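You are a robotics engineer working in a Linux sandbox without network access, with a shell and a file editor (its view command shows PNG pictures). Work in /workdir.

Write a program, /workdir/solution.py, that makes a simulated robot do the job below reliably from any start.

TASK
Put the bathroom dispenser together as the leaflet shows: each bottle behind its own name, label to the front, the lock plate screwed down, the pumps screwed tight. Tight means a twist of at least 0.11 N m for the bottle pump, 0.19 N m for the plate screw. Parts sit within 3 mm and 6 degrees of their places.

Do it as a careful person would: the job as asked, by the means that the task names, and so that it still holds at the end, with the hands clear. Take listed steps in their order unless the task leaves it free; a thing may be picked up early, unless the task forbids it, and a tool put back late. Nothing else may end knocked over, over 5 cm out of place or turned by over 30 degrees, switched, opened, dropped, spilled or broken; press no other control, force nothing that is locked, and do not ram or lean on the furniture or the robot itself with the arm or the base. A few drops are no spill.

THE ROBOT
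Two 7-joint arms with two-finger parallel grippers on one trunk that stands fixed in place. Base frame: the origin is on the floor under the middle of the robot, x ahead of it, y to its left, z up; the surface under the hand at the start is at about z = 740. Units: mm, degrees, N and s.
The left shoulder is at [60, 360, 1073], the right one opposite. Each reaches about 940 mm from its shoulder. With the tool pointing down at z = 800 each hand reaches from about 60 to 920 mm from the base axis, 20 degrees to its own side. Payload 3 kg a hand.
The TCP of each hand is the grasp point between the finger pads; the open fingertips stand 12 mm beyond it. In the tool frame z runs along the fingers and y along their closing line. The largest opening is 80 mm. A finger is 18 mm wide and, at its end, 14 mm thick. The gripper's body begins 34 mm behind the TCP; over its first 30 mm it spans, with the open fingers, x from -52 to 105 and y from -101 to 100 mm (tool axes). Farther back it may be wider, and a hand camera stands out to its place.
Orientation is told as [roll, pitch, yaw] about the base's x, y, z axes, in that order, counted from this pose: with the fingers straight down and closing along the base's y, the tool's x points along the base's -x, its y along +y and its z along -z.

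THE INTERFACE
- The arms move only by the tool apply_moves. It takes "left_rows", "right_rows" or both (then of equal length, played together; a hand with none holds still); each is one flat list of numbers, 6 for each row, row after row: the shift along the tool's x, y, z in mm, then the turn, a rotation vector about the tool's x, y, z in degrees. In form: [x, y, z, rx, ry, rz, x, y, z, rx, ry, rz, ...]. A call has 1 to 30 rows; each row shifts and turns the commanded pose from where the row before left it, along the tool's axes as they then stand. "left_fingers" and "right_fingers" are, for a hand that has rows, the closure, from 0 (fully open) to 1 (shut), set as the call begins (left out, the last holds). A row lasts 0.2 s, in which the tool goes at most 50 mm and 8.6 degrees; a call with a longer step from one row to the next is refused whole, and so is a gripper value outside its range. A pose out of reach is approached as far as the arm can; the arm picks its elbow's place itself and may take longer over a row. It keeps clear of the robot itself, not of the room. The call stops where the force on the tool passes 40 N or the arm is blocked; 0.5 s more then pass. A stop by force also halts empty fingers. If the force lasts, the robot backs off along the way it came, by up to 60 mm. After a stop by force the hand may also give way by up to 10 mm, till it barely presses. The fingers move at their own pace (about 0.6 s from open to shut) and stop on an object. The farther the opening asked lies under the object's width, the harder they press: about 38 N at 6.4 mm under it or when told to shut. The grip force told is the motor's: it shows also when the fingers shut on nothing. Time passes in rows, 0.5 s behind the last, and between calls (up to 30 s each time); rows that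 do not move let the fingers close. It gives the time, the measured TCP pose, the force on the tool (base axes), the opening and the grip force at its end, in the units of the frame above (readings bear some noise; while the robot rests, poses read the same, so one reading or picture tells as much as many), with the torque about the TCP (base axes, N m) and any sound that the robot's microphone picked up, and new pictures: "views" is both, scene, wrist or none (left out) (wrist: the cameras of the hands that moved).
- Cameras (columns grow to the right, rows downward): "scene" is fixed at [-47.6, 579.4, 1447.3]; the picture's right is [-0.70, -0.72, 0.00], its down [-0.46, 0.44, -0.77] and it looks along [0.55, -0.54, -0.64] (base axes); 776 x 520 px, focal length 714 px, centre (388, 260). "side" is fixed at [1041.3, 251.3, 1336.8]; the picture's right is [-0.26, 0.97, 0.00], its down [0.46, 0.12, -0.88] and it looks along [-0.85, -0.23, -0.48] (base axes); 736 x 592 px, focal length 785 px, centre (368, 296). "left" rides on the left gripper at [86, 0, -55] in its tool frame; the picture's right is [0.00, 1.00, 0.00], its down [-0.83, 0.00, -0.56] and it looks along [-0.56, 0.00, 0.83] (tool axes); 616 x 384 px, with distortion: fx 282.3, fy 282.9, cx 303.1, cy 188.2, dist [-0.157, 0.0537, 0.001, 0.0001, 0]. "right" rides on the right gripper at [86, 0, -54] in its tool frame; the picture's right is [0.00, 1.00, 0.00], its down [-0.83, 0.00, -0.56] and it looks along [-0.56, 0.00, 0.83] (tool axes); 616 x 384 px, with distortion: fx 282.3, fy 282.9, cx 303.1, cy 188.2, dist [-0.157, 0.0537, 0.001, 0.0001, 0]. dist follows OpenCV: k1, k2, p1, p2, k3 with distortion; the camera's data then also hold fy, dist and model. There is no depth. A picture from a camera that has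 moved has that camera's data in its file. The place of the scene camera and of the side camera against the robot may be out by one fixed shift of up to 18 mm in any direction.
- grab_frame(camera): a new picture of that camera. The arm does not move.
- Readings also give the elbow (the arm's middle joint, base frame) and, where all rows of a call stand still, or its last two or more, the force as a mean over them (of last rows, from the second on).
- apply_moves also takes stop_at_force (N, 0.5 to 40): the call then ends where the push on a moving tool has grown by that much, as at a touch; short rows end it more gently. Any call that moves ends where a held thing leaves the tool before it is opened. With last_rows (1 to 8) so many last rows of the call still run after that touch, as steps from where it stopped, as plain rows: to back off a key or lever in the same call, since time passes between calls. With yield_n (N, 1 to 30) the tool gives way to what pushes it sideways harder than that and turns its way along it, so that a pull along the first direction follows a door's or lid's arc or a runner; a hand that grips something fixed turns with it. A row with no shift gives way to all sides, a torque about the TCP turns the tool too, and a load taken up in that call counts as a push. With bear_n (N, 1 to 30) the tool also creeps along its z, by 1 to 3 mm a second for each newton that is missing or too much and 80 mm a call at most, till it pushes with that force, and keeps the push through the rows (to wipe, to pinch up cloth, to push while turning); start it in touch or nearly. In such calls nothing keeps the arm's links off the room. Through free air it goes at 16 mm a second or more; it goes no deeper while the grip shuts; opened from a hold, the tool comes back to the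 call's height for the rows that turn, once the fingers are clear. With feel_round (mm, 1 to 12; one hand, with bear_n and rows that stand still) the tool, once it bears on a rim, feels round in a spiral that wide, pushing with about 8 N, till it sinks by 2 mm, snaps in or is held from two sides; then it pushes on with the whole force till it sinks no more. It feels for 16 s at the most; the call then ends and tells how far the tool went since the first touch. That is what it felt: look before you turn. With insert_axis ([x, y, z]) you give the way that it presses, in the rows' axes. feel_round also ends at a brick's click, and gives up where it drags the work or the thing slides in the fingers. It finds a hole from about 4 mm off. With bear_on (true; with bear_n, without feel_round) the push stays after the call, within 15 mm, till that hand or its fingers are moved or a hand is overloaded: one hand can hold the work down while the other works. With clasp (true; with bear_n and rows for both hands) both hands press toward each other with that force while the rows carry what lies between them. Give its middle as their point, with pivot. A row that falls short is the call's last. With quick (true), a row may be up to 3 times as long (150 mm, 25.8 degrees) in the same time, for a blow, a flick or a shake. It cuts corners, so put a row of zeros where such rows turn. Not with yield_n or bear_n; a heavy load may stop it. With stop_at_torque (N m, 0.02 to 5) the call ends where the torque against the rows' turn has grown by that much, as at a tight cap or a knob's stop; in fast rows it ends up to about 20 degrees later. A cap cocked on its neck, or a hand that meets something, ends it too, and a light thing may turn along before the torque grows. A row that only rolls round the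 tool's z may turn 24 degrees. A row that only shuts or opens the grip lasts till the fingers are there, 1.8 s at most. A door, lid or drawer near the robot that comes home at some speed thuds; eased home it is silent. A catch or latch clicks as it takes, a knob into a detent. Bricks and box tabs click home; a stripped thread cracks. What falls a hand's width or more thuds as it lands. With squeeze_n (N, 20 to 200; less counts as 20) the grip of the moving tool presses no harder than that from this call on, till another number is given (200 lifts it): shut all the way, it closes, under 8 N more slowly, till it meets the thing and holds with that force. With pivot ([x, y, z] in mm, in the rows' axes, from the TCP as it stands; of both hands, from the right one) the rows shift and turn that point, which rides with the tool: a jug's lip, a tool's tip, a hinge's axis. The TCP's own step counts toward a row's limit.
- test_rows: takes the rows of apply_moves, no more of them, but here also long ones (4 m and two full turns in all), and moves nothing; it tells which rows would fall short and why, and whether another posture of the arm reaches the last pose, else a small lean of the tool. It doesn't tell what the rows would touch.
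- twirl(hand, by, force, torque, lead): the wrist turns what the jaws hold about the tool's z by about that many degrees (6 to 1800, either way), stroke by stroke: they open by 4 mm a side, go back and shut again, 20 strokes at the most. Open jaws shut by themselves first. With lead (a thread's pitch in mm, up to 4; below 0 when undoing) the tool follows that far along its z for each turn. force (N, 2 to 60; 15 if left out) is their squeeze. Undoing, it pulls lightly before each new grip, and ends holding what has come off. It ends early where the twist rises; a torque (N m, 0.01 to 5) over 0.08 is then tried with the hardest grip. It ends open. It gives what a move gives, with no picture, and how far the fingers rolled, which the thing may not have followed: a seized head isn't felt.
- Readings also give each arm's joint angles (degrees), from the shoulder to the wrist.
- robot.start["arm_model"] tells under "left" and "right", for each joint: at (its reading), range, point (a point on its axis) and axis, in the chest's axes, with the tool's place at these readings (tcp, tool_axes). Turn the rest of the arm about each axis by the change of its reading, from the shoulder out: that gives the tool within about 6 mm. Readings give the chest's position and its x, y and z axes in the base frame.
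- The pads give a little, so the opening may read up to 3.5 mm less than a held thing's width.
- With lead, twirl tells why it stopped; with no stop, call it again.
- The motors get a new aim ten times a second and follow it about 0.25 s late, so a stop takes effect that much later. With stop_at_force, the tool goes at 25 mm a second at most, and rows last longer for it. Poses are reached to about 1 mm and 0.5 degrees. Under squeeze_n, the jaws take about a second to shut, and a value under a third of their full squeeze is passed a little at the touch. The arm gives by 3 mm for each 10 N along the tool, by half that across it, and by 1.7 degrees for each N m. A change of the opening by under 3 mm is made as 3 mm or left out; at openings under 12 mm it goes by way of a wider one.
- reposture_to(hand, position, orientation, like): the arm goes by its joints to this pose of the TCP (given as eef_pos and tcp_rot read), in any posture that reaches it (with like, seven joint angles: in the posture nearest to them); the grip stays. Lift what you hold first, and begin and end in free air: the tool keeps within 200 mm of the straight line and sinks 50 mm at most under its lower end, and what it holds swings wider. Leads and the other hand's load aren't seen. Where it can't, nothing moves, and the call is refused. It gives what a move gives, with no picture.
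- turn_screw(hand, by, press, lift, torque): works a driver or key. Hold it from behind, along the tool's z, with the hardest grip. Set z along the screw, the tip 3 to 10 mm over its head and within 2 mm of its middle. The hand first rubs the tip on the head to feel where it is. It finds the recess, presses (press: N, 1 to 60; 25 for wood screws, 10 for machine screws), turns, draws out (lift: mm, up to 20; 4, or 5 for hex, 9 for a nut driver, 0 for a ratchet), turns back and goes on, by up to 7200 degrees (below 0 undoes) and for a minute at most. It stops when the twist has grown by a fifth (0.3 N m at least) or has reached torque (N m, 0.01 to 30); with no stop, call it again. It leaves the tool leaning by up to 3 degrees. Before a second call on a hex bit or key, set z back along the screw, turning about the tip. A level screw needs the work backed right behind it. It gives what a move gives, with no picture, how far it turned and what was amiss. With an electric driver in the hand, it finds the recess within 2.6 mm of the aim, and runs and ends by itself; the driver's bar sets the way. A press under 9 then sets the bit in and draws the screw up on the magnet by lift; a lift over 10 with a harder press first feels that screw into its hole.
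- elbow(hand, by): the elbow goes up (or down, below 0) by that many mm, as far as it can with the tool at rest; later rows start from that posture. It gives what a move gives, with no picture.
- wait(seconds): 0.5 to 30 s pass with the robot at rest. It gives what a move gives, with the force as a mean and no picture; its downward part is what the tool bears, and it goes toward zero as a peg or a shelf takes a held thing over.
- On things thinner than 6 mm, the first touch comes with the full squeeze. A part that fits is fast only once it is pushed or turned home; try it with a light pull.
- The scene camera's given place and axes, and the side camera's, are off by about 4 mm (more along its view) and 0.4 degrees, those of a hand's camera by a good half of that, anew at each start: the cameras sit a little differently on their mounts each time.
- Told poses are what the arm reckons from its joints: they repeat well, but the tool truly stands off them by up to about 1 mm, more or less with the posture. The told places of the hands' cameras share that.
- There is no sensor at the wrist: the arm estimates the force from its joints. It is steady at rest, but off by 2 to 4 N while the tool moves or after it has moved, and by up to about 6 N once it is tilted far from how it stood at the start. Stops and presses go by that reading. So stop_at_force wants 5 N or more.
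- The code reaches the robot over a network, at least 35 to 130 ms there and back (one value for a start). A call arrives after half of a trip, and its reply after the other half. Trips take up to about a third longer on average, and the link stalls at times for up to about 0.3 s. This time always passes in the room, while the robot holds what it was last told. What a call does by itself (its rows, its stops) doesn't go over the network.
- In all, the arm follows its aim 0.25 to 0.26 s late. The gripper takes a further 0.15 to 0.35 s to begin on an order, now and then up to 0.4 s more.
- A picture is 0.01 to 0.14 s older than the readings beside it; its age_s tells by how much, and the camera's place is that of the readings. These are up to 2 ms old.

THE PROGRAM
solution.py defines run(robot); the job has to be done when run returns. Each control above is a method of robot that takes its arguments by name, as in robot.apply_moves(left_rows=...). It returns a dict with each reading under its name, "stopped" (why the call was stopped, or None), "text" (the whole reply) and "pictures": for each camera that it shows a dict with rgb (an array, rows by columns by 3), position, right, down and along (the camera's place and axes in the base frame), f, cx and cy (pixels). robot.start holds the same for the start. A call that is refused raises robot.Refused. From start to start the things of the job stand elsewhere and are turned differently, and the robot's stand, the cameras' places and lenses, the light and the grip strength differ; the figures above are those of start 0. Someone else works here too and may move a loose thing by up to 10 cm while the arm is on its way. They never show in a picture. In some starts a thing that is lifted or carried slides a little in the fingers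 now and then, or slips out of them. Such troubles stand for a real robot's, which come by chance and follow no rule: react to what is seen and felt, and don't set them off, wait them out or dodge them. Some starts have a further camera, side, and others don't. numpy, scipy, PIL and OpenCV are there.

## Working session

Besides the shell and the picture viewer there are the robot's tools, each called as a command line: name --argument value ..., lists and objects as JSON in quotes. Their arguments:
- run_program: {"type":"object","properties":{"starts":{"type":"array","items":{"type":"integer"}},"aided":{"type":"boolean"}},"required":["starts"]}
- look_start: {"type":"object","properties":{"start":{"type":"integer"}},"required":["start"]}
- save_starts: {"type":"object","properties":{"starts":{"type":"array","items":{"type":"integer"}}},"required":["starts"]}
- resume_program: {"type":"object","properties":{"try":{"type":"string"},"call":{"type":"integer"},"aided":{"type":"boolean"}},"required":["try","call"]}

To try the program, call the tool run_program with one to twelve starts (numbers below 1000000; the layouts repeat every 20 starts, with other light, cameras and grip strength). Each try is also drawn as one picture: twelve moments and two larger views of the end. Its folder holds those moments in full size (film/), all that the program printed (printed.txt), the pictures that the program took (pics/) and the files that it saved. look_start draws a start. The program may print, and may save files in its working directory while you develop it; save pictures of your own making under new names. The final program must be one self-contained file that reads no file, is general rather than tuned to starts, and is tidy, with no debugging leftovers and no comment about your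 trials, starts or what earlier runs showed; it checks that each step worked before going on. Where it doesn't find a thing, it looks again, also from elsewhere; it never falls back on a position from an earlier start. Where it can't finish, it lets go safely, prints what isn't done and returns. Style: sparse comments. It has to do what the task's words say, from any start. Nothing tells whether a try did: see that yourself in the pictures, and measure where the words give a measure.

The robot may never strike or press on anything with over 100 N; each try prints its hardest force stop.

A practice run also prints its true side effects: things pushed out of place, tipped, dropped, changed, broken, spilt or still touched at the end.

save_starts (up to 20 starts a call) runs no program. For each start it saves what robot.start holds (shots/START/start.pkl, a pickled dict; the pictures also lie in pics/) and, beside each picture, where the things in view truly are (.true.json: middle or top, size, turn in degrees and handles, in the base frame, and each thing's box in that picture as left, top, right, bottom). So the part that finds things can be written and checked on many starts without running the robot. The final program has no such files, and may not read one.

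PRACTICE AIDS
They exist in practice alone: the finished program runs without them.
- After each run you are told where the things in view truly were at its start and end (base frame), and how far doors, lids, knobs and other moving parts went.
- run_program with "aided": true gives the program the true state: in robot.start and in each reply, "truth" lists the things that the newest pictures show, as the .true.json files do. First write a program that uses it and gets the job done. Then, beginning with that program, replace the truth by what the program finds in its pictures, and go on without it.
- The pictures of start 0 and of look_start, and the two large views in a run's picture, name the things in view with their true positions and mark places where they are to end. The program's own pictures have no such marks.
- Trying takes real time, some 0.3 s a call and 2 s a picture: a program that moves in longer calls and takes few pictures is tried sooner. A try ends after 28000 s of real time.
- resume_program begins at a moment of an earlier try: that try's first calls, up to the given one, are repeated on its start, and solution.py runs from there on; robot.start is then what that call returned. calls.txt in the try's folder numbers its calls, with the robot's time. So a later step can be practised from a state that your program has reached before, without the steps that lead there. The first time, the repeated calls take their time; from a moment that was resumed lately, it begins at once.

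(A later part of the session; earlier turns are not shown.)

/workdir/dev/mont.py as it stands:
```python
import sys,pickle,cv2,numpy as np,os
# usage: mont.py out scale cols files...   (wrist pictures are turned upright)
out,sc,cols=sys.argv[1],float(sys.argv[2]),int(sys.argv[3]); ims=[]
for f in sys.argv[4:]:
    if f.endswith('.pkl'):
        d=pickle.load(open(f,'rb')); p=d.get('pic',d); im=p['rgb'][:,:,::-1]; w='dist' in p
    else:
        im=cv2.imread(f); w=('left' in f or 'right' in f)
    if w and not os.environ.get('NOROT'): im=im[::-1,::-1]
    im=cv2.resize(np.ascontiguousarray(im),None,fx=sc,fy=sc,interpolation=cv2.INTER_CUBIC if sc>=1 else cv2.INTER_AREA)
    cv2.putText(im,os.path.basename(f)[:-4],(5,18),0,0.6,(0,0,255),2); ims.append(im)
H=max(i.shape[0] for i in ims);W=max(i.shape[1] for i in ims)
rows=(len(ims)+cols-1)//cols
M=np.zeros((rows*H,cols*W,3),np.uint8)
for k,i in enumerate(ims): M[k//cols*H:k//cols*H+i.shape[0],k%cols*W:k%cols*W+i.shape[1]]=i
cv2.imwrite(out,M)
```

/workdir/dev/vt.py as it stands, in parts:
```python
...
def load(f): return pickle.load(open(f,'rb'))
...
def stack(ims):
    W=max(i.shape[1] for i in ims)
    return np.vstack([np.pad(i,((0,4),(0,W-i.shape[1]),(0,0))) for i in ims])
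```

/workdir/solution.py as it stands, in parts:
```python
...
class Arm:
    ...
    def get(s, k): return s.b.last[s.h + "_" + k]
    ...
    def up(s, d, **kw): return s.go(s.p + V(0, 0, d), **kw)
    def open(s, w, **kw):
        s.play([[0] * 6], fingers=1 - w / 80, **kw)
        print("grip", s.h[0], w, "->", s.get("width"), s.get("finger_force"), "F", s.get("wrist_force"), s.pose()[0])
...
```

View /workdir/viz/m1.png

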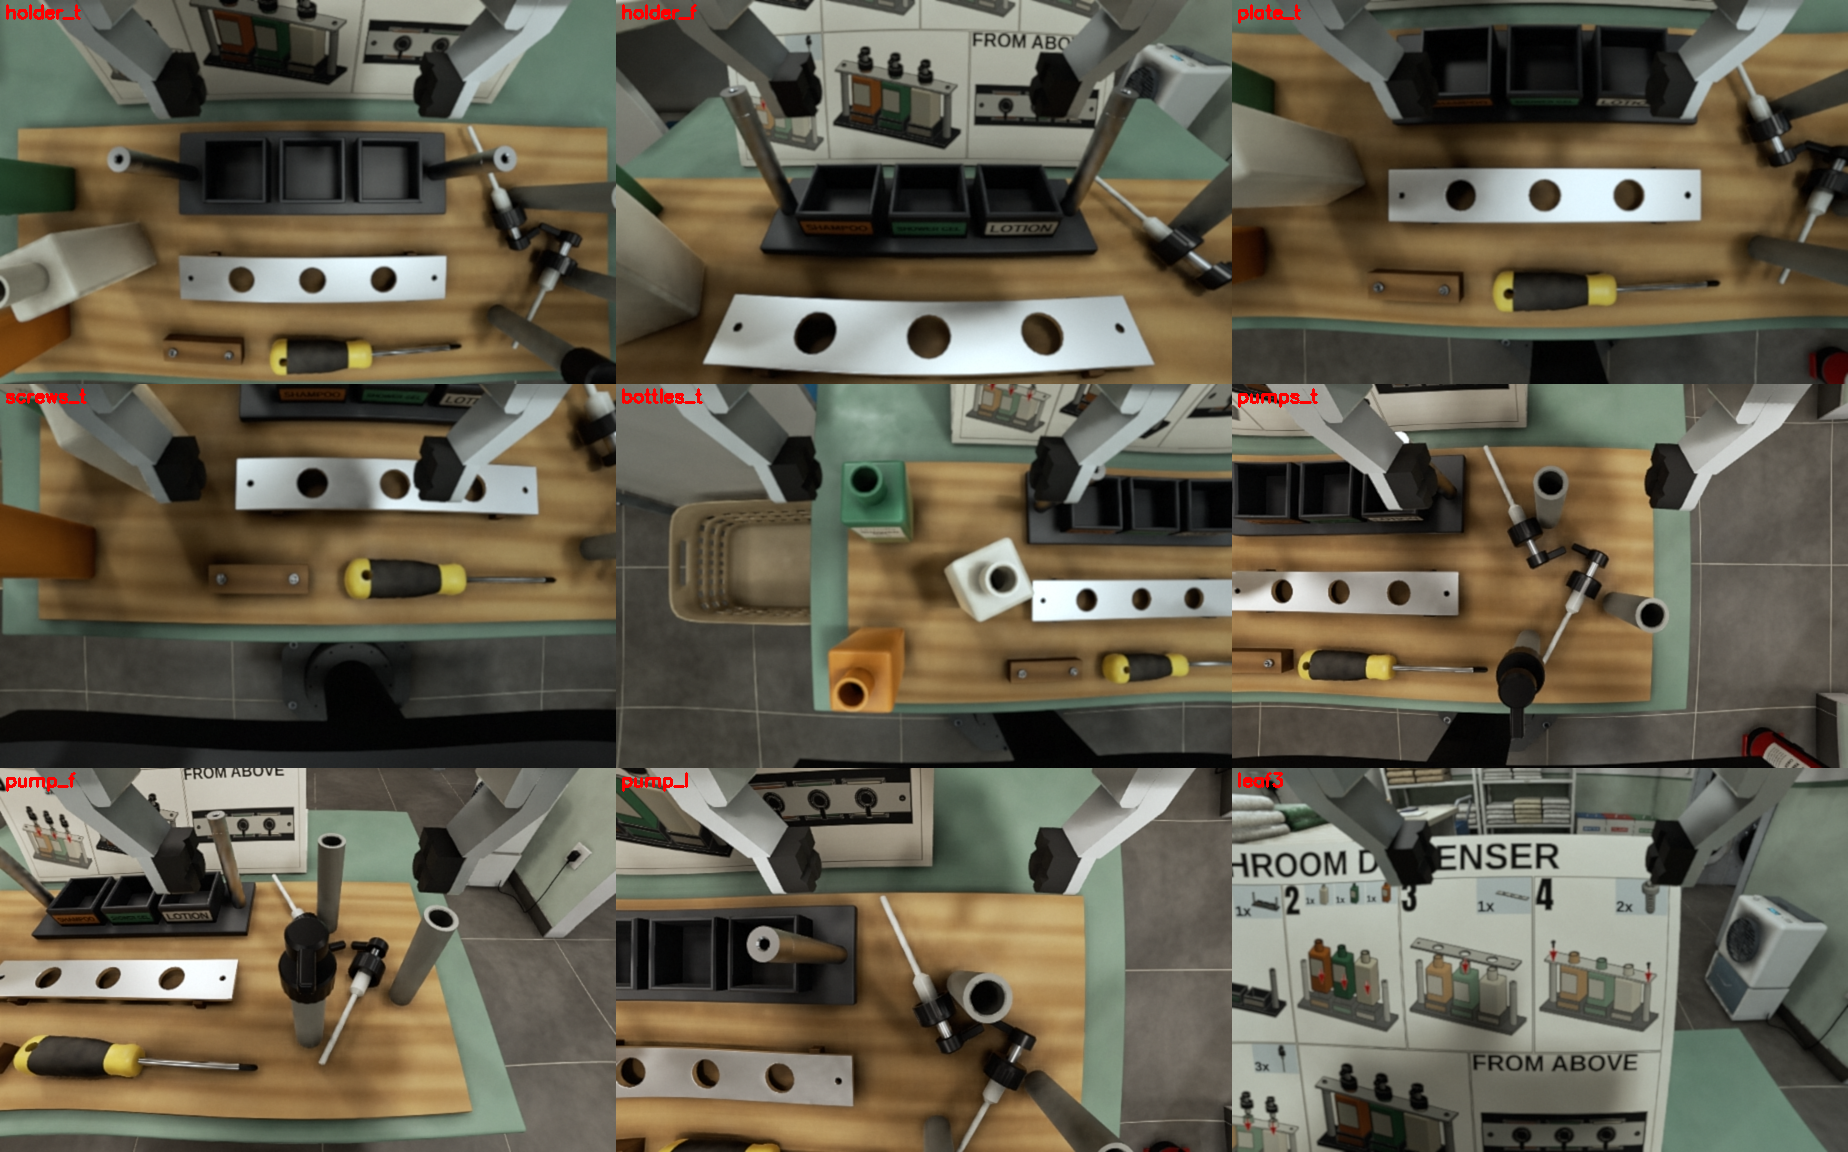

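```bash
mkdir -p /workdir/dev/src; cd /workdir; cat > dev/src/a_head.py <<'EOF'
"""Assembles the bathroom dispenser with two arms, guided by the hand cameras.

Lengths are in mm, angles in degrees. A pose is a pair (position, rotation matrix).
"""
import itertools

import cv2
import numpy as np
from scipy.optimize import least_squares
from scipy.spatial.transform import Rotation

X, Y, Z = np.eye(3)
DOWN = np.diag([-1.0, 1.0, -1.0])
STILL = [0.0] * 6


class Trouble(Exception):
    """A step did not go as planned."""


def vec(*values):
    return np.array(values, float)


def norm(v):
    return float(np.linalg.norm(v))


def unit(v):
    return v / np.linalg.norm(v, axis=-1, keepdims=True)


def wrap(angle, period=360.0):
    return (angle + period / 2) % period - period / 2


def spin(rotvec):
    return Rotation.from_rotvec(rotvec, degrees=True).as_matrix()


def rotvec_of(R):
    return Rotation.from_matrix(R).as_rotvec(degrees=True)


def heading(v):
    return float(np.degrees(np.arctan2(v[1], v[0])))


def at_height(p, z):
    return vec(p[0], p[1], z)


def swing_between(a, b):
    """Rotation vector of the least turn that takes direction a to b."""
    axis = np.cross(a, b)
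    return axis / max(norm(axis), 1e-9) * np.degrees(np.arctan2(norm(axis), a @ b))


def hand(yaw, pitch=0.0):
    """Tool pointing down at this yaw, then tipped about its own closing line."""
    return spin(Z * yaw) @ spin(Y * pitch) @ DOWN


def swing_twist(R):
    swing = swing_between(-Z, R[:, 2])
    return swing, heading((spin(-swing) @ R @ DOWN)[:, 0])
EOF
cat > dev/src/b_arm.py <<'EOF'


# ---------------------------------------------------------------- motion

class Chain:
    """Kinematics of one arm, for many poses at once."""

    def __init__(self, model, chest):
        self.at = np.radians(model["at"])
        self.low, self.high = np.radians(model["range"]).T
        self.point = np.array(model["point"]) + chest
        self.axis = unit(np.array(model["axis"]))
        self.tcp = np.array(model["tcp"]) + chest
        self.tool = Rotation.from_matrix(np.array(model["tool_axes"]).T).as_matrix()

    def forward(self, q):
        R, t = np.tile(np.eye(3), (len(q), 1, 1)), np.zeros((len(q), 3))
        points, axes = [], []
        for j in range(7):
            points.append(R @ self.point[j] + t)
            axes.append(R @ self.axis[j])
            R = R @ Rotation.from_rotvec((q[:, j] - self.at[j])[:, None] * self.axis[j]).as_matrix()
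            t = points[-1] - R @ self.point[j]
        return R @ self.tcp + t, R @ self.tool, np.stack(points, 1), np.stack(axes, 1)

    def solve(self, p, R, seed, steps=30):
        """Joint angles near the seed, their least distance from a limit (-1 if none), the elbows."""
        q = np.radians(seed)
        for _ in range(steps):
            tip, tool, points, axes = self.forward(q)
            error = np.hstack([(p - tip) / 300, Rotation.from_matrix(R @ tool.transpose(0, 2, 1)).as_rotvec()])
            J = np.concatenate([np.cross(axes, tip[:, None] - points) / 300, axes], 2)
            step = (J @ np.linalg.solve(J.transpose(0, 2, 1) @ J + 1e-3 * np.eye(6), error[..., None]))[..., 0]
            step *= np.minimum(1, 0.5 / (np.abs(step).max(1, keepdims=True) + 1e-9))
            q = np.clip(q + step, self.low, self.high)
        room = np.degrees(np.minimum(q - self.low, self.high - q).min(1))
        return np.degrees(q), np.where(np.linalg.norm(error, axis=1) < 0.004, room, -1), points[:, 3]


class Arm:
    WRIST_MID = -45.0

    def __init__(self, link, name):
        self.link, self.name = link, name
        self.side = 1 if name == "left" else -1
        self.chain = Chain(link.now["arm_model"][name], vec(*link.now["chest position"]))
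        self.shoulder = self.chain.point[0]
        self.aim = self.pose
        self.aim_known = True

    def read(self, key):
        return self.link.now[f"{self.name}_{key}"]

    @property
    def pose(self):
        R = Rotation.from_euler("xyz", self.read("tcp_rot"), degrees=True).as_matrix() @ DOWN
        return vec(*self.read("eef_pos")), R

    @property
    def width(self):
        return self.read("width")

    def point(self, local):
        p, R = self.pose
        return p + R @ local

    def bearing(self, p, R):
        return heading(p - 207 * R[:, 2] - self.shoulder)

    def wrist_angle(self, p, R, near=WRIST_MID):
        """Rough angle of the last joint at this pose, with the elbow up."""
        return near + wrap(self.side * (swing_twist(R)[1] - self.bearing(p, R)) - near)

    def yaw_for(self, p, wrist):
        return heading(p - self.shoulder) + self.side * wrist

    def seed(self, p, R):
        return [-self.side * self.bearing(p, R), 5, 0, 115, 0, 60, self.wrist_angle(p, R)]

    def room(self, poses):
        """How far the joints stay from their limits at each pose; -1 if out of reach."""
        p, R = (np.array(v) for v in zip(*poses))
        return self.chain.solve(p, R, np.array([self.seed(*pose) for pose in poses]))[1]

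    def path(self, start, goal, wrist, step, turn):
        """Poses along a straight line, turning the way that the wrist has room for."""
        (p0, R0), (p1, R1) = start, goal
        (s0, t0), (s1, t1) = swing_twist(R0), swing_twist(R1)
        twist = wrap(t1 - t0)
        if abs(twist) > 25:
            change = self.wrist_angle(p1, R1) - self.wrist_angle(p0, R0, wrist)
            change = self.side * change + wrap(self.bearing(p1, R1) - self.bearing(p0, R0))
            twist = change + wrap(twist - change)
        n = max(1, int(np.ceil(max(norm(p1 - p0) / step, norm([twist, *(s1 - s0)]) / turn))))
        while True:
            poses = [(p0 + f * (p1 - p0), spin(s0 + f * (s1 - s0)) @ hand(t0 + f * twist)) for f in np.arange(n + 1) / n]
            if max(norm(rotvec_of(a[1].T @ b[1])) for a, b in zip(poses, poses[1:])) <= turn + 0.01:
                return poses, wrist + self.side * twist
            n += 1

    def rows(self, goals, step=45.0, turn=8.4):
        rows, pose, wrist = [], self.aim, self.read("joint angles")[6]
        for goal in goals:
            poses, wrist = self.path(pose, goal, wrist, step, turn)
            if rows:
                rows.append(STILL)
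            rows += [[*(a[1].T @ (b[0] - a[0])), *rotvec_of(a[1].T @ b[1])] for a, b in zip(poses, poses[1:])]
            pose = goal
        return rows

    def play(self, rows, opening=None, **options):
        """Runs rows and keeps track of the commanded pose. Returns why they were stopped, or None."""
        if opening is not None:
            options[f"{self.name}_fingers"] = float(np.clip(1 - opening / 80, 0, 1))
        pivot = vec(*options.get("pivot", (0, 0, 0)))
        if "pivot" in options:
            options["pivot"] = pivot.tolist()
        for i in range(0, len(rows), 30):
            batch = rows[i:i + 30]
            reply = self.link.call("apply_moves", **{f"{self.name}_rows": [float(v) for r in batch for v in r]}, **options)
            p, R = self.aim
            for row in batch:
                turned = R @ spin(row[3:])
                p, R = p + R @ (vec(*row[:3]) + pivot) - turned @ pivot, turned
            self.aim = p, R
            short = "out of reach" in reply["text"]
            if reply["stopped"] or short or "bear_n" in options:
                self.aim, self.aim_known = self.pose, False
            if reply["stopped"] or short:
                return reply["stopped"] or "out of reach"
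        return None

    def go(self, *goals, step=45.0, turn=8.4, rest=0, **options):
        """Moves through free air."""
        why = self.play(self.rows(goals, step, turn) + [STILL] * rest, **options)
        if why:
            raise Trouble(f"the {self.name} arm was stopped: {why}")
        (p, R), (true_p, true_R) = self.aim, self.pose
        share = 0.3 if self.aim_known else 1.0
        self.aim = p + share * (true_p - p), R @ spin(share * rotvec_of(R.T @ true_R))
        self.aim_known = True

    def shift(self, by, **options):
        self.go((self.aim[0] + by, self.aim[1]), **options)

    def rise(self, z, **options):
        if z > self.aim[0][2] + 1:
            self.go((at_height(self.aim[0], z), self.aim[1]), **options)

    def travel(self, p, R, over, **options):
        """Up to the height `over`, across, and down to the pose."""
        here, turned = self.aim
        goals = [(at_height(here, over), turned)] if here[2] < over - 3 else []
        if p[2] < over - 3:
            goals.append((at_height(p, over), R))
        self.go(*goals, (p, R), **options)

    def correct(self, target, R, local=(0, 0, 0), **options):
        """One step that brings the tool's point `local` to the target, judged by the measured pose."""
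        p, true_R = self.pose
        move = true_R.T @ (target - p) - local
        turn = rotvec_of(true_R.T @ R)
        n = int(np.ceil(max(norm(move) / options.pop("step", 10.0), norm(turn) / 2, 1)))
        return self.play([[*(move / n), *(turn / n * (norm(turn) > 0.35))]] * n, pivot=local, **options)

    def settle(self, target, R, local=(0, 0, 0), tolerance=0.4, tries=3):
        for _ in range(tries):
            error = target - self.point(vec(*local))
            if norm(error[:2]) < tolerance and abs(error[2]) < 2 * tolerance:
                break
            why = self.correct(target, R, local)
            if why:
                raise Trouble(f"the {self.name} arm was stopped: {why}")

    def grip(self, opening, squeeze=None):
        self.play([STILL], opening, **({"squeeze_n": squeeze} if squeeze else {}))
        return self.width

    def roll(self, angle, step=23.0, **options):
        n = int(np.ceil(abs(angle) / step))
        return self.play([[0, 0, 0, 0, 0, angle / n]] * n, **options)

    def unwind(self, p, R):
        """Goes to a pose in free air with the elbow up."""
        q, room, _ = self.chain.solve(p[None], R[None], np.array([self.seed(p, R)]))
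        angles = Rotation.from_matrix(R @ DOWN).as_euler("xyz", degrees=True)
        self.link.call("reposture_to", hand=self.name, position=p.tolist(), orientation=angles.tolist(), like=q[0].tolist())
        self.aim, self.aim_known = self.pose, False


class Link:
    """The robot's controls, and the latest readings."""

    def __init__(self, robot):
        self.robot, self.now = robot, robot.start

    def call(self, control, **arguments):
        try:
            self.now = getattr(self.robot, control)(**arguments)
        except self.robot.Refused as refusal:
            raise Trouble(f"{control} was refused: {refusal}")
        return self.now
EOF
cat > dev/src/dbg.py <<'EOF'


import pickle
np.set_printoptions(suppress=True, precision=1, linewidth=220)
_call = Link.call
def _logged(self, control, **a):
    r = _call(self, control, **a)
    for l in r["text"].split("\n"):
        if l and not l.startswith(("time", "left_", "right_", "chest", "left joints", "right joints", "stops so far")) and "picture" not in l: print("   >>", l[:200])
    return r
Link.call = _logged
def T(link, name): return [t for t in link.now["truth"] if name in t["name"]]
def ts(link, name): return [(t["centre"], t["yaw"], t["tilt"]) for t in T(link, name)]
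def st(arm, tag=""):
    print(tag, arm.name[0], arm.pose[0], arm.read("tcp_rot"), "F", arm.read("wrist_force"), "Tz", arm.read("torque")[2], "w", arm.width, "q", np.round(arm.read("joint angles")).astype(int), "t", arm.link.now["time"])
def shot(arm, name):
    r = arm.link.robot.grab_frame(camera=arm.name); pic = r["pictures"][arm.name]
    pickle.dump(dict(pic=dict(pic), truth=r.get("truth"), arm=arm.name, last={k: v for k, v in r.items() if k != "pictures"}), open(f"{name}.pkl", "wb"))
    return pic
EOF
cat > dev/e11.py <<'EOF'
def run(robot):
    link = Link(robot); L, R = Arm(link, "left"), Arm(link, "right")
    def tr(): return [t for t in ts(link, "pump") if t[0][2] > 830] + ts(link, "holder")
    L.travel(vec(380, 430, 1080), hand(0), 1030); st(L)
    for P, N in (((408, -155), (561, 50)), ((448, -245), (562.3, 120))):
        R.travel(vec(*P, 920), hand(0), 1030, opening=70); shot(R, f"pump_over{P[0]}"); st(R)
        R.settle(vec(*P, 905), hand(0)); R.correct(vec(*P, 863), hand(0)); R.grip(0, 30); shot(R, f"pump_grip{P[0]}"); st(R)
        R.rise(1030, step=30); shot(R, f"pump_held{P[0]}")
        R.go((vec(*N, 1030), hand(180))); shot(R, f"pump_above{P[0]}"); st(R)
        R.settle(vec(*N, 1015), hand(180))
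        if R.correct(vec(*N, 945), hand(180)): return
        R.settle(vec(*N, 935), hand(180))
        R.correct(vec(*N, 890), hand(180), step=2, stop_at_force=6); shot(R, f"pump_in{P[0]}"); st(R, "in"); print(tr())
        if R.pose[0][2] < 892: return
        for k in range(6):
            for j in range(3):
                why = R.play([[0, 0, 0, 0, 0, 15]] * 4 + [STILL] * 2, bear_n=4, stop_at_torque=0.3)
                st(R, f"{k} {j}"); print("      ", tr())
                if why or R.pose[0][2] < 892: break
            if why or R.pose[0][2] < 892: break
            z = R.pose[0][2]
            R.grip(72); R.roll(-180); R.settle(vec(*N, z), hand(180))
            if R.grip(0, 40) < 28: return
        for j in range(6):
            R.play([[0, 0, 0, 0, 0, 3]] * 2 + [STILL] * 3); st(R, "more"); print("      ", tr())
        R.grip(48); R.shift(Z * 60); shot(R, f"pump_done{P[0]}")
    R.unwind(vec(380, -430, 1080), hand(0)); st(R); L.unwind(vec(400, 400, 1080), hand(-90)); st(L)
EOF
cat dev/src/{a_head,b_arm,dbg}.py dev/e11.py > solution.py
python3 - <<'EOF'
import pickle,numpy as np
exec(open('/workdir/solution.py').read())
class Rb: start=pickle.load(open('/workdir/shots/0/start.pkl','rb'))
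link=Link(Rb); L,R=Arm(link,'left'),Arm(link,'right')
for A in (L,R):
    print(A.read('joint angles'), A.seed(*A.pose), A.wrist_angle(*A.pose))
    for yaw in (-180,-90,0,90,180):
        p=vec(560,0,900); q,room,_=A.chain.solve(p[None],hand(yaw)[None],np.array([A.seed(p,hand(yaw))])); rows=np.array(A.rows([(p,hand(yaw))]))
        print(yaw,q,room,np.round(A.seed(p,hand(yaw))),len(rows),rows[:,5].sum())
print(Rb.start.keys())
EOF
```

```text
[4.5, -21.0, 7.1, 137.9, 2.9, 62.9, 9.9] [12.15439186041792, 5, 0, 115, 0, 60, 12.254304593911002] 12.254304593911002
-180 [[  35.7   23.9   -0.   112.5   -0.    43.6 -144.3]] [61.5] [  36.    5.    0.  115.    0.   60. -144.] 22 180.09991254444736
-90 [[ 35.8  23.9  -0.  112.5  -0.   43.6 -54.2]] [61.5] [ 36.   5.   0. 115.   0.  60. -54.] 11 90.09991235519145
0 [[ 35.8  23.9   0.  112.5  -0.   43.6  35.8]] [61.5] [ 36.   5.   0. 115.   0.  60.  36.] 8 0.09991273270050284
90 [[ 49.7  24.7 -14.7 112.3   8.8  44.  119. ]] [-1.] [ 36.   5.   0. 115.   0.  60. 126.] 11 -89.9000868890454
180 [[  35.7   23.9   -0.   112.5   -0.    43.6 -144.3]] [61.5] [  36.    5.    0.  115.    0.   60. -144.] 22 180.09991254444728
[23.3, 2.2, 4.3, 116.7, -0.2, 61.1, 27.7] [27.542136449719543, 5, 0, 115, 0, 60, 27.54213644971955] 27.54213644971955
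-180 [[  35.8   23.9   -0.   112.5   -0.    43.6 -144.2]] [61.5] [  36.    5.    0.  115.    0.   60. -144.] 22 -180.00000000000006
-90 [[ 49.7  24.7 -14.7 112.4   8.8  44.  119. ]] [-1.] [ 36.   5.   0. 115.   0.  60. 126.] 11 89.99999999999997
0 [[ 35.8  23.9  -0.  112.5   0.   43.6  35.8]] [61.5] [ 36.   5.   0. 115.   0.  60.  36.] 5 0.0
90 [[ 35.8  23.9  -0.  112.5   0.   43.6 -54.2]] [61.5] [ 36.   5.   0. 115.   0.  60. -54.] 11 -89.99999999999997
180 [[  35.8   23.9   -0.   112.5   -0.    43.6 -144.2]] [61.5] [  36.    5.    0.  115.    0.   60. -144.] 22 -179.99999999999997
dict_keys(['stopped', 'text', 'time', 'left_eef_pos', 'left_tcp_rot', 'left_wrist_force', 'left_torque', 'left_width', 'left_finger_force', 'left_joint angles', 'left_elbow', 'right_eef_pos', 'right_tcp_rot', 'right_wrist_force', 'right_torque', 'right_width', 'right_finger_force', 'right_joint angles', 'right_elbow', 'chest position', 'chest axes', 'pictures', 'arm_model'])
```

resume_program --try "005_start6" --call 82 --aided true

```text
start 6: the program ran to its end; ended at 289 s after 105 calls; force stops 0; side effects: none; picture: runs/016_start6/film.png
truly, at the start (base frame, mm): shampoo dispenser bottle middle [403.0, 350.0, 817.0], turned -90.0 degrees; shower gel dispenser bottle middle [548.0, 340.0, 817.0], turned -90.0 degrees; lotion dispenser bottle middle [468.0, 255.0, 817.0], turned -90.0 degrees; lock plate middle [458.0, 50.0, 764.0], turned -90.0 degrees; bottle pump middle [401.0, -155.0, 823.0], turned -90.0 degrees; bottle pump middle [441.0, -245.0, 823.0], turned -90.0 degrees; bottle pump middle [531.0, -175.0, 823.0], turned -90.0 degrees; plate screw middle [378.0, 195.0, 762.0], turned -90.0 degrees; plate screw middle [378.0, 135.0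, 762.0], turned -90.0 degrees; dispenser leaflet middle [732.0, 8.0, 873.0], turned -90.0 degrees; dispenser holder middle [563.0, 50.0, 811.0], turned -90.0 degrees; dispenser job board middle [478.0, 50.0, 800.0], turned -90.0 degrees; cross screwdriver middle [378.0, -10.0, 765.0], turned -90.0 degrees
truly, at the end (base frame, mm): shampoo dispenser bottle middle [562.0, 120.0, 829.0], turned -92.0 degrees; shower gel dispenser bottle middle [561.0, 50.0, 829.0], turned -91.0 degrees; lotion dispenser bottle middle [560.0, -19.0, 829.0], turned -91.0 degrees; lock plate middle [560.0, 49.0, 875.0], turned -91.0 degrees; bottle pump middle [568.0, 50.0, 860.0], turned 91.0 degrees; bottle pump middle [562.0, 113.0, 862.0], turned -4.0 degrees; bottle pump middle [531.0, -175.0, 823.0], turned -90.0 degrees; plate screw middle [563.0, 172.0, 878.0], turned -87.0 degrees; plate screw middle [559.0, -72.0, 878.0], turned -88.0 degrees
860.0], 91.0, 0), ([559.0, 126.0, 864.0], -150.0, 0), ([561.0, 50.0, 811.0], -91.0, 0)]
1 1 r [562.3 120.  903.6] [-0.2, -0.3, 60.0] F [0.3, 0.0, 3.4] Tz -0.01 w 32.2 q [ 34  36  12  92  -9  52 -11] t 260.8
       [([568.0, 50.0, 860.0], 91.0, 0), ([565.0, 126.0, 863.0], 150.0, 0), ([561.0, 50.0, 811.0], -91.0, 0)]
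1 2 r [562.5 119.9 903.1] [0.0, -0.2, -0.1] F [0.9, -0.3, 3.9] Tz 0.01 w 32.2 q [43 36  1 92 -1 52 44] t 262.5
       [([568.0, 50.0, 860.0], 91.0, 0), ([569.0, 120.0, 863.0], 90.0, 0), ([561.0, 50.0, 811.0], -91.0, 0)]
   >> stopped in row 6 (right hand): the torque grew by the amount asked; the commanded pose is now the measured one
2 0 r [562.8 119.3 902.5] [-0.1, -0.1, 121.2] F [-0.3, 0.4, -2.1] Tz 0.08 w 32.2 q [ 24  39  24  91 -18  54 -67] t 271.7
       [([568.0, 50.0, 860.0], 91.0, 0), ([566.0, 114.0, 862.0], 32.0, 0), ([561.0, 50.0, 811.0], -91.0, 0)]
more r [562.6 119.5 902.5] [-0.1, -0.1, 115.3] F [-1.0, 1.5, -1.2] Tz -0.01 w 32.2 q [ 25  38  22  91 -17  54 -62] t 273.2
       [([568.0, 50.0, 860.0], 91.0, 0), ([565.0, 114.0, 862.0], 26.0, 0), ([561.0, 50.0, 811.0], -91.0, 0)]
more r [562.6 119.5 902.5] [-0.1, -0.1, 109.3] F [-0.2, 1.0, -1.5] Tz 0.13 w 32.2 q [ 26  38  22  92 -16  53 -56] t 274.8
       [([568.0, 50.0, 860.0], 91.0, 0), ([565.0, 114.0, 862.0], 20.0, 0), ([561.0, 50.0, 811.0], -91.0, 0)]
more r [562.6 119.4 902.4] [-0.1, -0.2, 103.1] F [0.1, 0.5, -1.4] Tz 0.13 w 32.2 q [ 27  38  20  92 -15  53 -51] t 276.3
       [([568.0, 50.0, 860.0], 91.0, 0), ([564.0, 114.0, 862.0], 14.0, 0), ([561.0, 50.0, 811.0], -91.0, 0)]
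more r [562.5 119.5 902.4] [-0.1, -0.1, 97.3] F [0.2, 1.0, -2.2] Tz -0.03 w 32.2 q [ 28  38  19  92 -15  53 -45] t 277.9
       [([568.0, 50.0, 860.0], 91.0, 0), ([563.0, 113.0, 862.0], 8.0, 0), ([561.0, 50.0, 811.0], -91.0, 0)]
more r [562.7 119.3 902.4] [0.0, -0.2, 91.0] F [-0.2, 0.8, -1.7] Tz 0.05 w 32.2 q [ 28  38  18  92 -14  53 -40] t 279.4
       [([568.0, 50.0, 860.0], 91.0, 0), ([563.0, 113.0, 862.0], 2.0, 0), ([561.0, 50.0, 811.0], -91.0, 0)]
more r [562.5 119.5 902.3] [-0.1, -0.1, 85.2] F [0.5, 1.2, -1.6] Tz 0.0 w 32.2 q [ 29  37  17  92 -13  53 -34] t 281.0
       [([568.0, 50.0, 860.0], 91.0, 0), ([562.0, 113.0, 862.0], -4.0, 0), ([561.0, 50.0, 811.0], -91.0, 0)]
 r [ 380.  -430.5 1080.5] [-0.1, 0.0, 0.2] F [0.6, 1.5, -1.2] Tz -0.09 w 47.9 q [-12 -41   0 155   0  66 -12] t 286.1
 l [ 400.   400.3 1079.8] [-0.1, 0.0, -90.1] F [-0.3, -0.3, -0.2] Tz 0.0 w 19.9 q [ -6 -38  -1 153  -1  65 -96] t 288.9
```

```bash
cat /workdir/runs/016_start6/printed.txt | cut -c1-200 | head -70
```

```text
 l [ 378.9  428.9 1079.5] [-0.1, -0.5, -0.2] F [-0.6, -1.6, -0.6] Tz -0.07 w 19.9 q [-10 -42  -2 155  -1  66 -11] t 126.2
 r [ 407.2 -155.2  920.3] [-0.2, 0.1, 0.3] F [-0.6, 0.9, -1.2] Tz 0.01 w 70.3 q [  1 -11  31 155   9  35  24] t 130.5
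 r [ 407.6 -154.9  862.9] [0.3, 0.0, -0.2] F [0.0, 2.4, -1.7] Tz 0.0 w 32.5 q [ -2   1  32 156   0  24  31] t 137.3
 r [ 560.6   49.6 1030. ] [0.1, -0.1, 179.7] F [-0.4, 0.4, -0.4] Tz -0.17 w 32.5 q [  12   22   32   99  -13   63 -132] t 144.2
   >> stopped in row 18 (right hand): the force on the tool changed by as much as was asked; the commanded pose now lies on the row's line, as far along as the tool got
in r [561.5  50.  905. ] [0.0, -0.1, -179.9] F [-0.8, 0.5, -0.6] Tz 0.05 w 32.5 q [  14   32   28  104  -19   49 -129] t 152.2
[([568.0, 50.0, 866.0], 90.0, 0), ([561.0, 50.0, 811.0], -91.0, 0)]
0 0 r [561.7  49.6 904.2] [-0.1, 0.0, 119.9] F [-2.6, 0.0, 3.6] Tz 0.02 w 32.5 q [ 23  30  18 104 -12  48 -73] t 154.0
       [([565.0, 45.0, 865.0], 30.0, 0), ([561.0, 50.0, 811.0], -91.0, 0)]
0 1 r [561.7  49.8 903.7] [-0.1, 0.1, 59.9] F [-1.6, 0.0, 4.6] Tz -0.02 w 32.5 q [ 32  29   8 104  -6  47 -17] t 156.2
       [([558.0, 45.0, 865.0], -30.0, 0), ([561.0, 50.0, 811.0], -91.0, 0)]
0 2 r [561.8  49.9 903.3] [-0.3, -0.1, 0.0] F [-1.8, -0.1, 4.1] Tz 0.09 w 32.5 q [ 41  28  -2 104   1  47  39] t 158.3
       [([555.0, 50.0, 864.0], -90.0, 0), ([561.0, 50.0, 811.0], -91.0, 0)]
1 0 r [561.5  50.7 903.1] [0.3, 0.2, 120.2] F [-1.5, -0.1, 4.4] Tz 0.04 w 32.2 q [ 21  30  20 104 -14  49 -72] t 167.3
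       [([558.0, 57.0, 864.0], -150.0, 0), ([561.0, 50.0, 811.0], -91.0, 0)]
1 1 r [561.5  50.8 902.6] [0.0, 0.0, 60.0] F [-1.4, -0.5, 3.8] Tz -0.12 w 32.2 q [ 30  29  11 104  -7  47 -16] t 169.1
       [([565.0, 57.0, 863.0], 150.0, 0), ([561.0, 50.0, 811.0], -91.0, 0)]
1 2 r [561.6  50.4 902.1] [0.0, -0.2, 0.0] F [-0.5, 0.6, 3.6] Tz 0.02 w 32.2 q [ 39  28   0 105  -1  47  40] t 171.7
       [([568.0, 51.0, 863.0], 90.0, 0), ([561.0, 50.0, 811.0], -91.0, 0)]
2 0 r [562.   50.3 901.6] [0.1, 0.3, 119.9] F [-2.2, 0.5, 4.6] Tz 0.1 w 32.2 q [ 19  31  22 104 -15  48 -71] t 181.2
       [([565.0, 45.0, 862.0], 30.0, 0), ([561.0, 50.0, 811.0], -91.0, 0)]
2 1 r [561.9  50.4 901.1] [0.0, 0.2, 60.1] F [-1.8, -0.8, 4.1] Tz 0.06 w 32.2 q [ 28  29  12 104  -8  47 -16] t 182.9
       [([558.0, 45.0, 862.0], -29.0, 0), ([561.0, 50.0, 811.0], -91.0, 0)]
2 2 r [561.7  50.6 900.6] [-0.2, -0.2, 0.0] F [-2.0, 0.0, 4.1] Tz 0.04 w 32.2 q [ 38  29   2 104  -2  47  40] t 184.7
       [([555.0, 51.0, 861.0], -89.0, 0), ([561.0, 50.0, 811.0], -91.0, 0)]
3 0 r [561.4  50.6 899.6] [0.3, 0.0, 119.8] F [-1.9, 0.1, 3.4] Tz 0.08 w 32.2 q [ 18  31  24 104 -16  48 -70] t 193.5
       [([558.0, 56.0, 861.0], -150.0, 0), ([561.0, 50.0, 811.0], -91.0, 0)]
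3 1 r [561.4  50.4 899.1] [0.1, -0.1, 59.8] F [-0.7, 0.3, 3.1] Tz -0.02 w 32.2 q [ 27  30  13 105  -9  47 -15] t 195.3
       [([564.0, 56.0, 860.0], 150.0, 0), ([561.0, 50.0, 811.0], -91.0, 0)]
3 2 r [561.6  50.2 898.5] [0.0, -0.1, 0.1] F [0.2, -0.1, 5.7] Tz 0.09 w 32.2 q [ 36  29   3 105  -2  46  40] t 197.8
       [([568.0, 51.0, 860.0], 91.0, 0), ([561.0, 50.0, 811.0], -91.0, 0)]
   >> stopped in row 2 (right hand): the torque grew by the amount asked; the commanded pose is now the measured one
4 0 r [560.9  49.9 898.2] [0.0, -0.1, 176.0] F [-0.2, 1.0, -0.1] Tz -0.05 w 31.5 q [   8   34   34  104  -24   50 -122] t 205.4
       [([568.0, 51.0, 860.0], 99.0, 0), ([561.0, 50.0, 811.0], -91.0, 0)]
more r [560.8  49.9 898.2] [0.0, -0.1, 170.4] F [-0.3, 0.2, -1.4] Tz -0.01 w 31.5 q [   9   34   33  104  -24   50 -116] t 206.9
       [([568.0, 51.0, 860.0], 93.0, 0), ([561.0, 50.0, 811.0], -91.0, 0)]
more r [560.9  49.9 898.2] [0.0, 0.0, 165.2] F [0.0, 0.2, -1.6] Tz 0.54 w 31.5 q [  10   33   32  104  -23   49 -112] t 208.5
       [([568.0, 50.0, 860.0], 90.0, 0), ([561.0, 50.0, 811.0], -91.0, 0)]
more r [560.6  50.  898.2] [0.1, 0.0, 159.4] F [-0.2, 1.6, -1.7] Tz 0.56 w 31.8 q [  11   33   32  104  -22   49 -106] t 210.0
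       [([568.0, 50.0, 860.0], 90.0, 0), ([561.0, 50.0, 811.0], -91.0, 0)]
more r [560.8  50.  898.1] [0.1, -0.1, 153.1] F [0.2, 1.8, -2.0] Tz 0.51 w 31.8 q [  12   33   30  104  -21   49 -100] t 211.6
       [([568.0, 50.0, 860.0], 90.0, 0), ([561.0, 50.0, 811.0], -91.0, 0)]
more r [560.7  50.1 898.1] [0.1, -0.1, 147.0] F [-1.2, 1.2, -1.5] Tz 0.45 w 31.8 q [ 13  32  29 104 -20  49 -95] t 213.1
       [([568.0, 50.0, 860.0], 90.0, 0), ([561.0, 50.0, 811.0], -91.0, 0)]
more r [560.7  50.1 898.1] [0.1, -0.1, 141.0] F [-1.0, 0.3, -1.3] Tz 0.36 w 31.8 q [ 14  32  28 104 -20  49 -89] t 214.6
       [([568.0, 50.0, 860.0], 90.0, 0), ([561.0, 50.0, 811.0], -91.0, 0)]
 r [ 448.  -244.   919.7] [-0.1, 0.0, 0.0] F [-0.7, 0.3, -1.1] Tz -0.09 w 70.0 q [ -6 -10  23 154   6  34  12] t 221.9
 r [ 447.7 -245.3  863.9] [-0.1, 0.0, 0.0] F [0.8, 0.9, -2.0] Tz 0.13 w 32.2 q [ -7   0  24 156  -1  24  17] t 228.5
 r [ 561.9  120.9 1029.6] [-0.4, 0.2, 179.7] F [0.6, 0.9, -1.9] Tz 0.16 w 32.2 q [  17   32   34   85  -19   68 -126] t 235.4
   >> stopped in row 18 (right hand): the force on the tool changed by as much as was asked; the commanded pose now lies on the row's line, as far along as the tool got
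in r [563.1 120.  906.1] [-0.2, 0.2, 179.8] F [0.9, -0.8, -0.8] Tz 0.06 w 32.2 q [  18   40   31   91  -24   55 -123] t 244.8
[([568.0, 50.0, 860.0], 90.0, 0), ([570.0, 120.0, 866.0], 90.0, 0), ([561.0, 50.0, 811.0], -91.0, 0)]
0 0 r [563.  119.9 905.4] [0.0, -0.1, 119.7] F [-0.8, -0.2, 4.6] Tz 0.05 w 32.2 q [ 26  38  21  91 -16  54 -67] t 246.6
       [([568.0, 50.0, 860.0], 90.0, 0), ([566.0, 115.0, 865.0], 30.0, 0), ([561.0, 50.0, 811.0], -91.0, 0)]
0 1 r [562.9 119.9 904.9] [0.0, -0.4, 59.7] F [1.0, -0.1, 3.0] Tz 0.0 w 32.2 q [ 35  36  10  92  -8  52 -12] t 248.4
       [([568.0, 50.0, 860.0], 90.0, 0), ([559.0, 115.0, 865.0], -30.0, 0), ([561.0, 50.0, 811.0], -91.0, 0)]
0 2 r [562.8 119.7 904.4] [0.2, -0.2, -0.3] F [-0.1, -0.9, 4.2] Tz 0.1 w 32.2 q [44 36  0 92  0 52 44] t 250.5
       [([568.0, 50.0, 860.0], 90.0, 0), ([556.0, 120.0, 864.0], -90.0, 0), ([561.0, 50.0, 811.0], -91.0, 0)]
1 0 r [562.3 120.2 904.1] [-0.1, -0.1, 119.7] F [-0.2, -0.3, 4.3] Tz 0.01 w 32.2 q [ 25  38  22  91 -17  54 -66] t 259.0
       [([568.0, 50.0, 860.0], 91.0, 0), ([559.0, 126.0, 864.0], -150.0, 0), ([561.0, 50.0, 811.0], -91.0, 0)]
1 1 r [562.3 120.  903.6] [-0.2, -0.3, 60.0] F [0.3, 0.0, 3.4] Tz -0.01 w 32.2 q [ 34  36  12  92  -9  52 -11] t 260.8
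       [([568.0, 50.0, 860.0], 91.0, 0), ([565.0, 126.0, 863.0], 150.0, 0), ([561.0, 50.0, 811.0], -91.0, 0)]
1 2 r [562.5 119.9 903.1] [0.0, -0.2, -0.1] F [0.9, -0.3, 3.9] Tz 0.01 w 32.2 q [43 36  1 92 -1 52 44] t 262.5
       [([568.0, 50.0, 860.0], 91.0, 0), ([569.0, 120.0, 863.0], 90.0, 0), ([561.0, 50.0, 811.0], -91.0, 0)]
   >> stopped in row 6 (right hand): the torque grew by the amount asked; the commanded pose is now the measured one
2 0 r [562.8 119.3 902.5] [-0.1, -0.1, 121.2] F [-0.3, 0.4, -2.1] Tz 0.08 w 32.2 q [ 24  39  24  91 -18  54 -67] t 271.7
       [([568.0, 50.0, 860.0], 91.0, 0), ([566.0, 114.0, 862.0], 32.0, 0), ([561.0, 50.0, 811.0], -91.0, 0)]
more r [562.6 119.5 902.5] [-0.1, -0.1, 115.3] F [-1.0, 1.5, -1.2] Tz -0.01 w 32.2 q [ 25  38  22  91 -17  54 -62] t 273.2
       [([568.0, 50.0, 860.0], 91.0, 0), ([565.0, 114.0, 862.0], 26.0, 0), ([561.0, 50.0, 811.0], -91.0, 0)]
more r [562.6 119.5 902.5] [-0.1, -0.1, 109.3] F [-0.2, 1.0, -1.5] Tz 0.13 w 32.2 q [ 26  38  22  92 -16  53 -56] t 274.8
```

```bash
cd /workdir; python3 dev/mont.py viz/m1.png 0.6 5 $(for i in $(seq 0 19); do echo shots/$i/pics/000_right.png; done)
```

```text
(no output)
```

View /workdir/viz/m1.png

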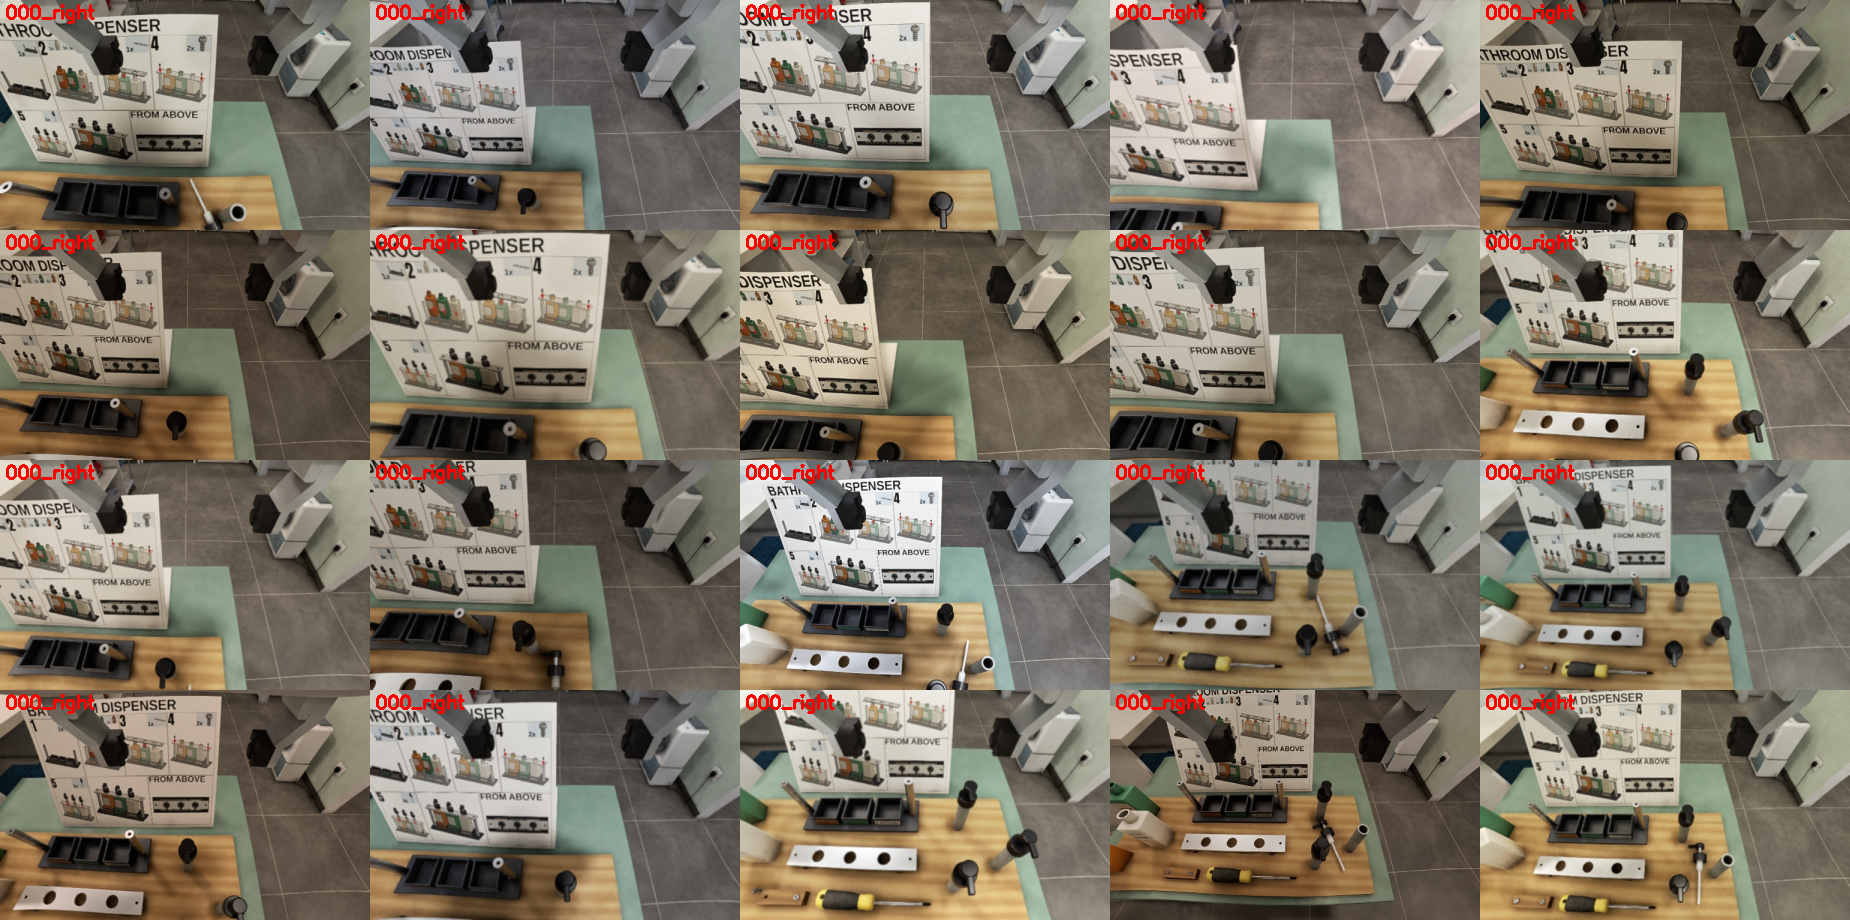

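```bash
cd /workdir; cat > dev/e12.py <<'EOF'
CAM = vec(86, 0, -55)
def view(at, dist, yaw, pitch=0, off=25):
    R = hand(yaw, pitch)
    ray = R @ vec(-np.sin(np.radians(off)), 0, np.cos(np.radians(off)))
    return at - ray * dist - R @ CAM, R
def run(robot):
    link = Link(robot); L, R = Arm(link, "left"), Arm(link, "right")
    B = at_height(T(link, "board")[0]["centre"], 750)
    def see(arm, name, *a, **k):
        pose = view(*a, **k); room = arm.room([pose])[0]
        if room < 3: print("skip", name, pose[0], room); return
        try: arm.go(pose, rest=1)
        except Trouble as e: print(name, e)
        shot(arm, name); st(arm, name)
    L.go((vec(400, 420, 1100), hand(0)))
    see(R, "r0", vec(478, -80, 750), 470, 0, 22)
    see(R, "r1", B + vec(10, 0, 20), 240, 0)
    see(R, "r2", B + vec(0, 0, 20), 240, 170)
    see(R, "r3", B + vec(-10, -240, 50), 270, 170)
    see(R, "r4", B + vec(-10, -240, 50), 270, 90)
    see(R, "r5", B + vec(-10, -240, 50), 270, 0, 15)
    R.go((vec(400, -430, 1100), hand(0)))
    see(L, "l0", vec(478, 120, 750), 470, 0, 22)
    see(L, "l1", B + vec(10, 0, 20), 240, 0)
    see(L, "l7", B + vec(-100, 90, 10), 215, 0, 15)
    see(L, "l2", B + vec(0, 0, 20), 240, -170)
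    see(L, "l5", B + vec(0, 260, 80), 270, -170, -8)
    see(L, "l4", B + vec(0, 260, 80), 270, -75, -8)
    see(L, "l3", B + vec(0, 260, 80), 270, 30, -8)
EOF
cat dev/src/{a_head,b_arm,dbg}.py dev/e12.py > solution.py
```

```text
(no output)
```

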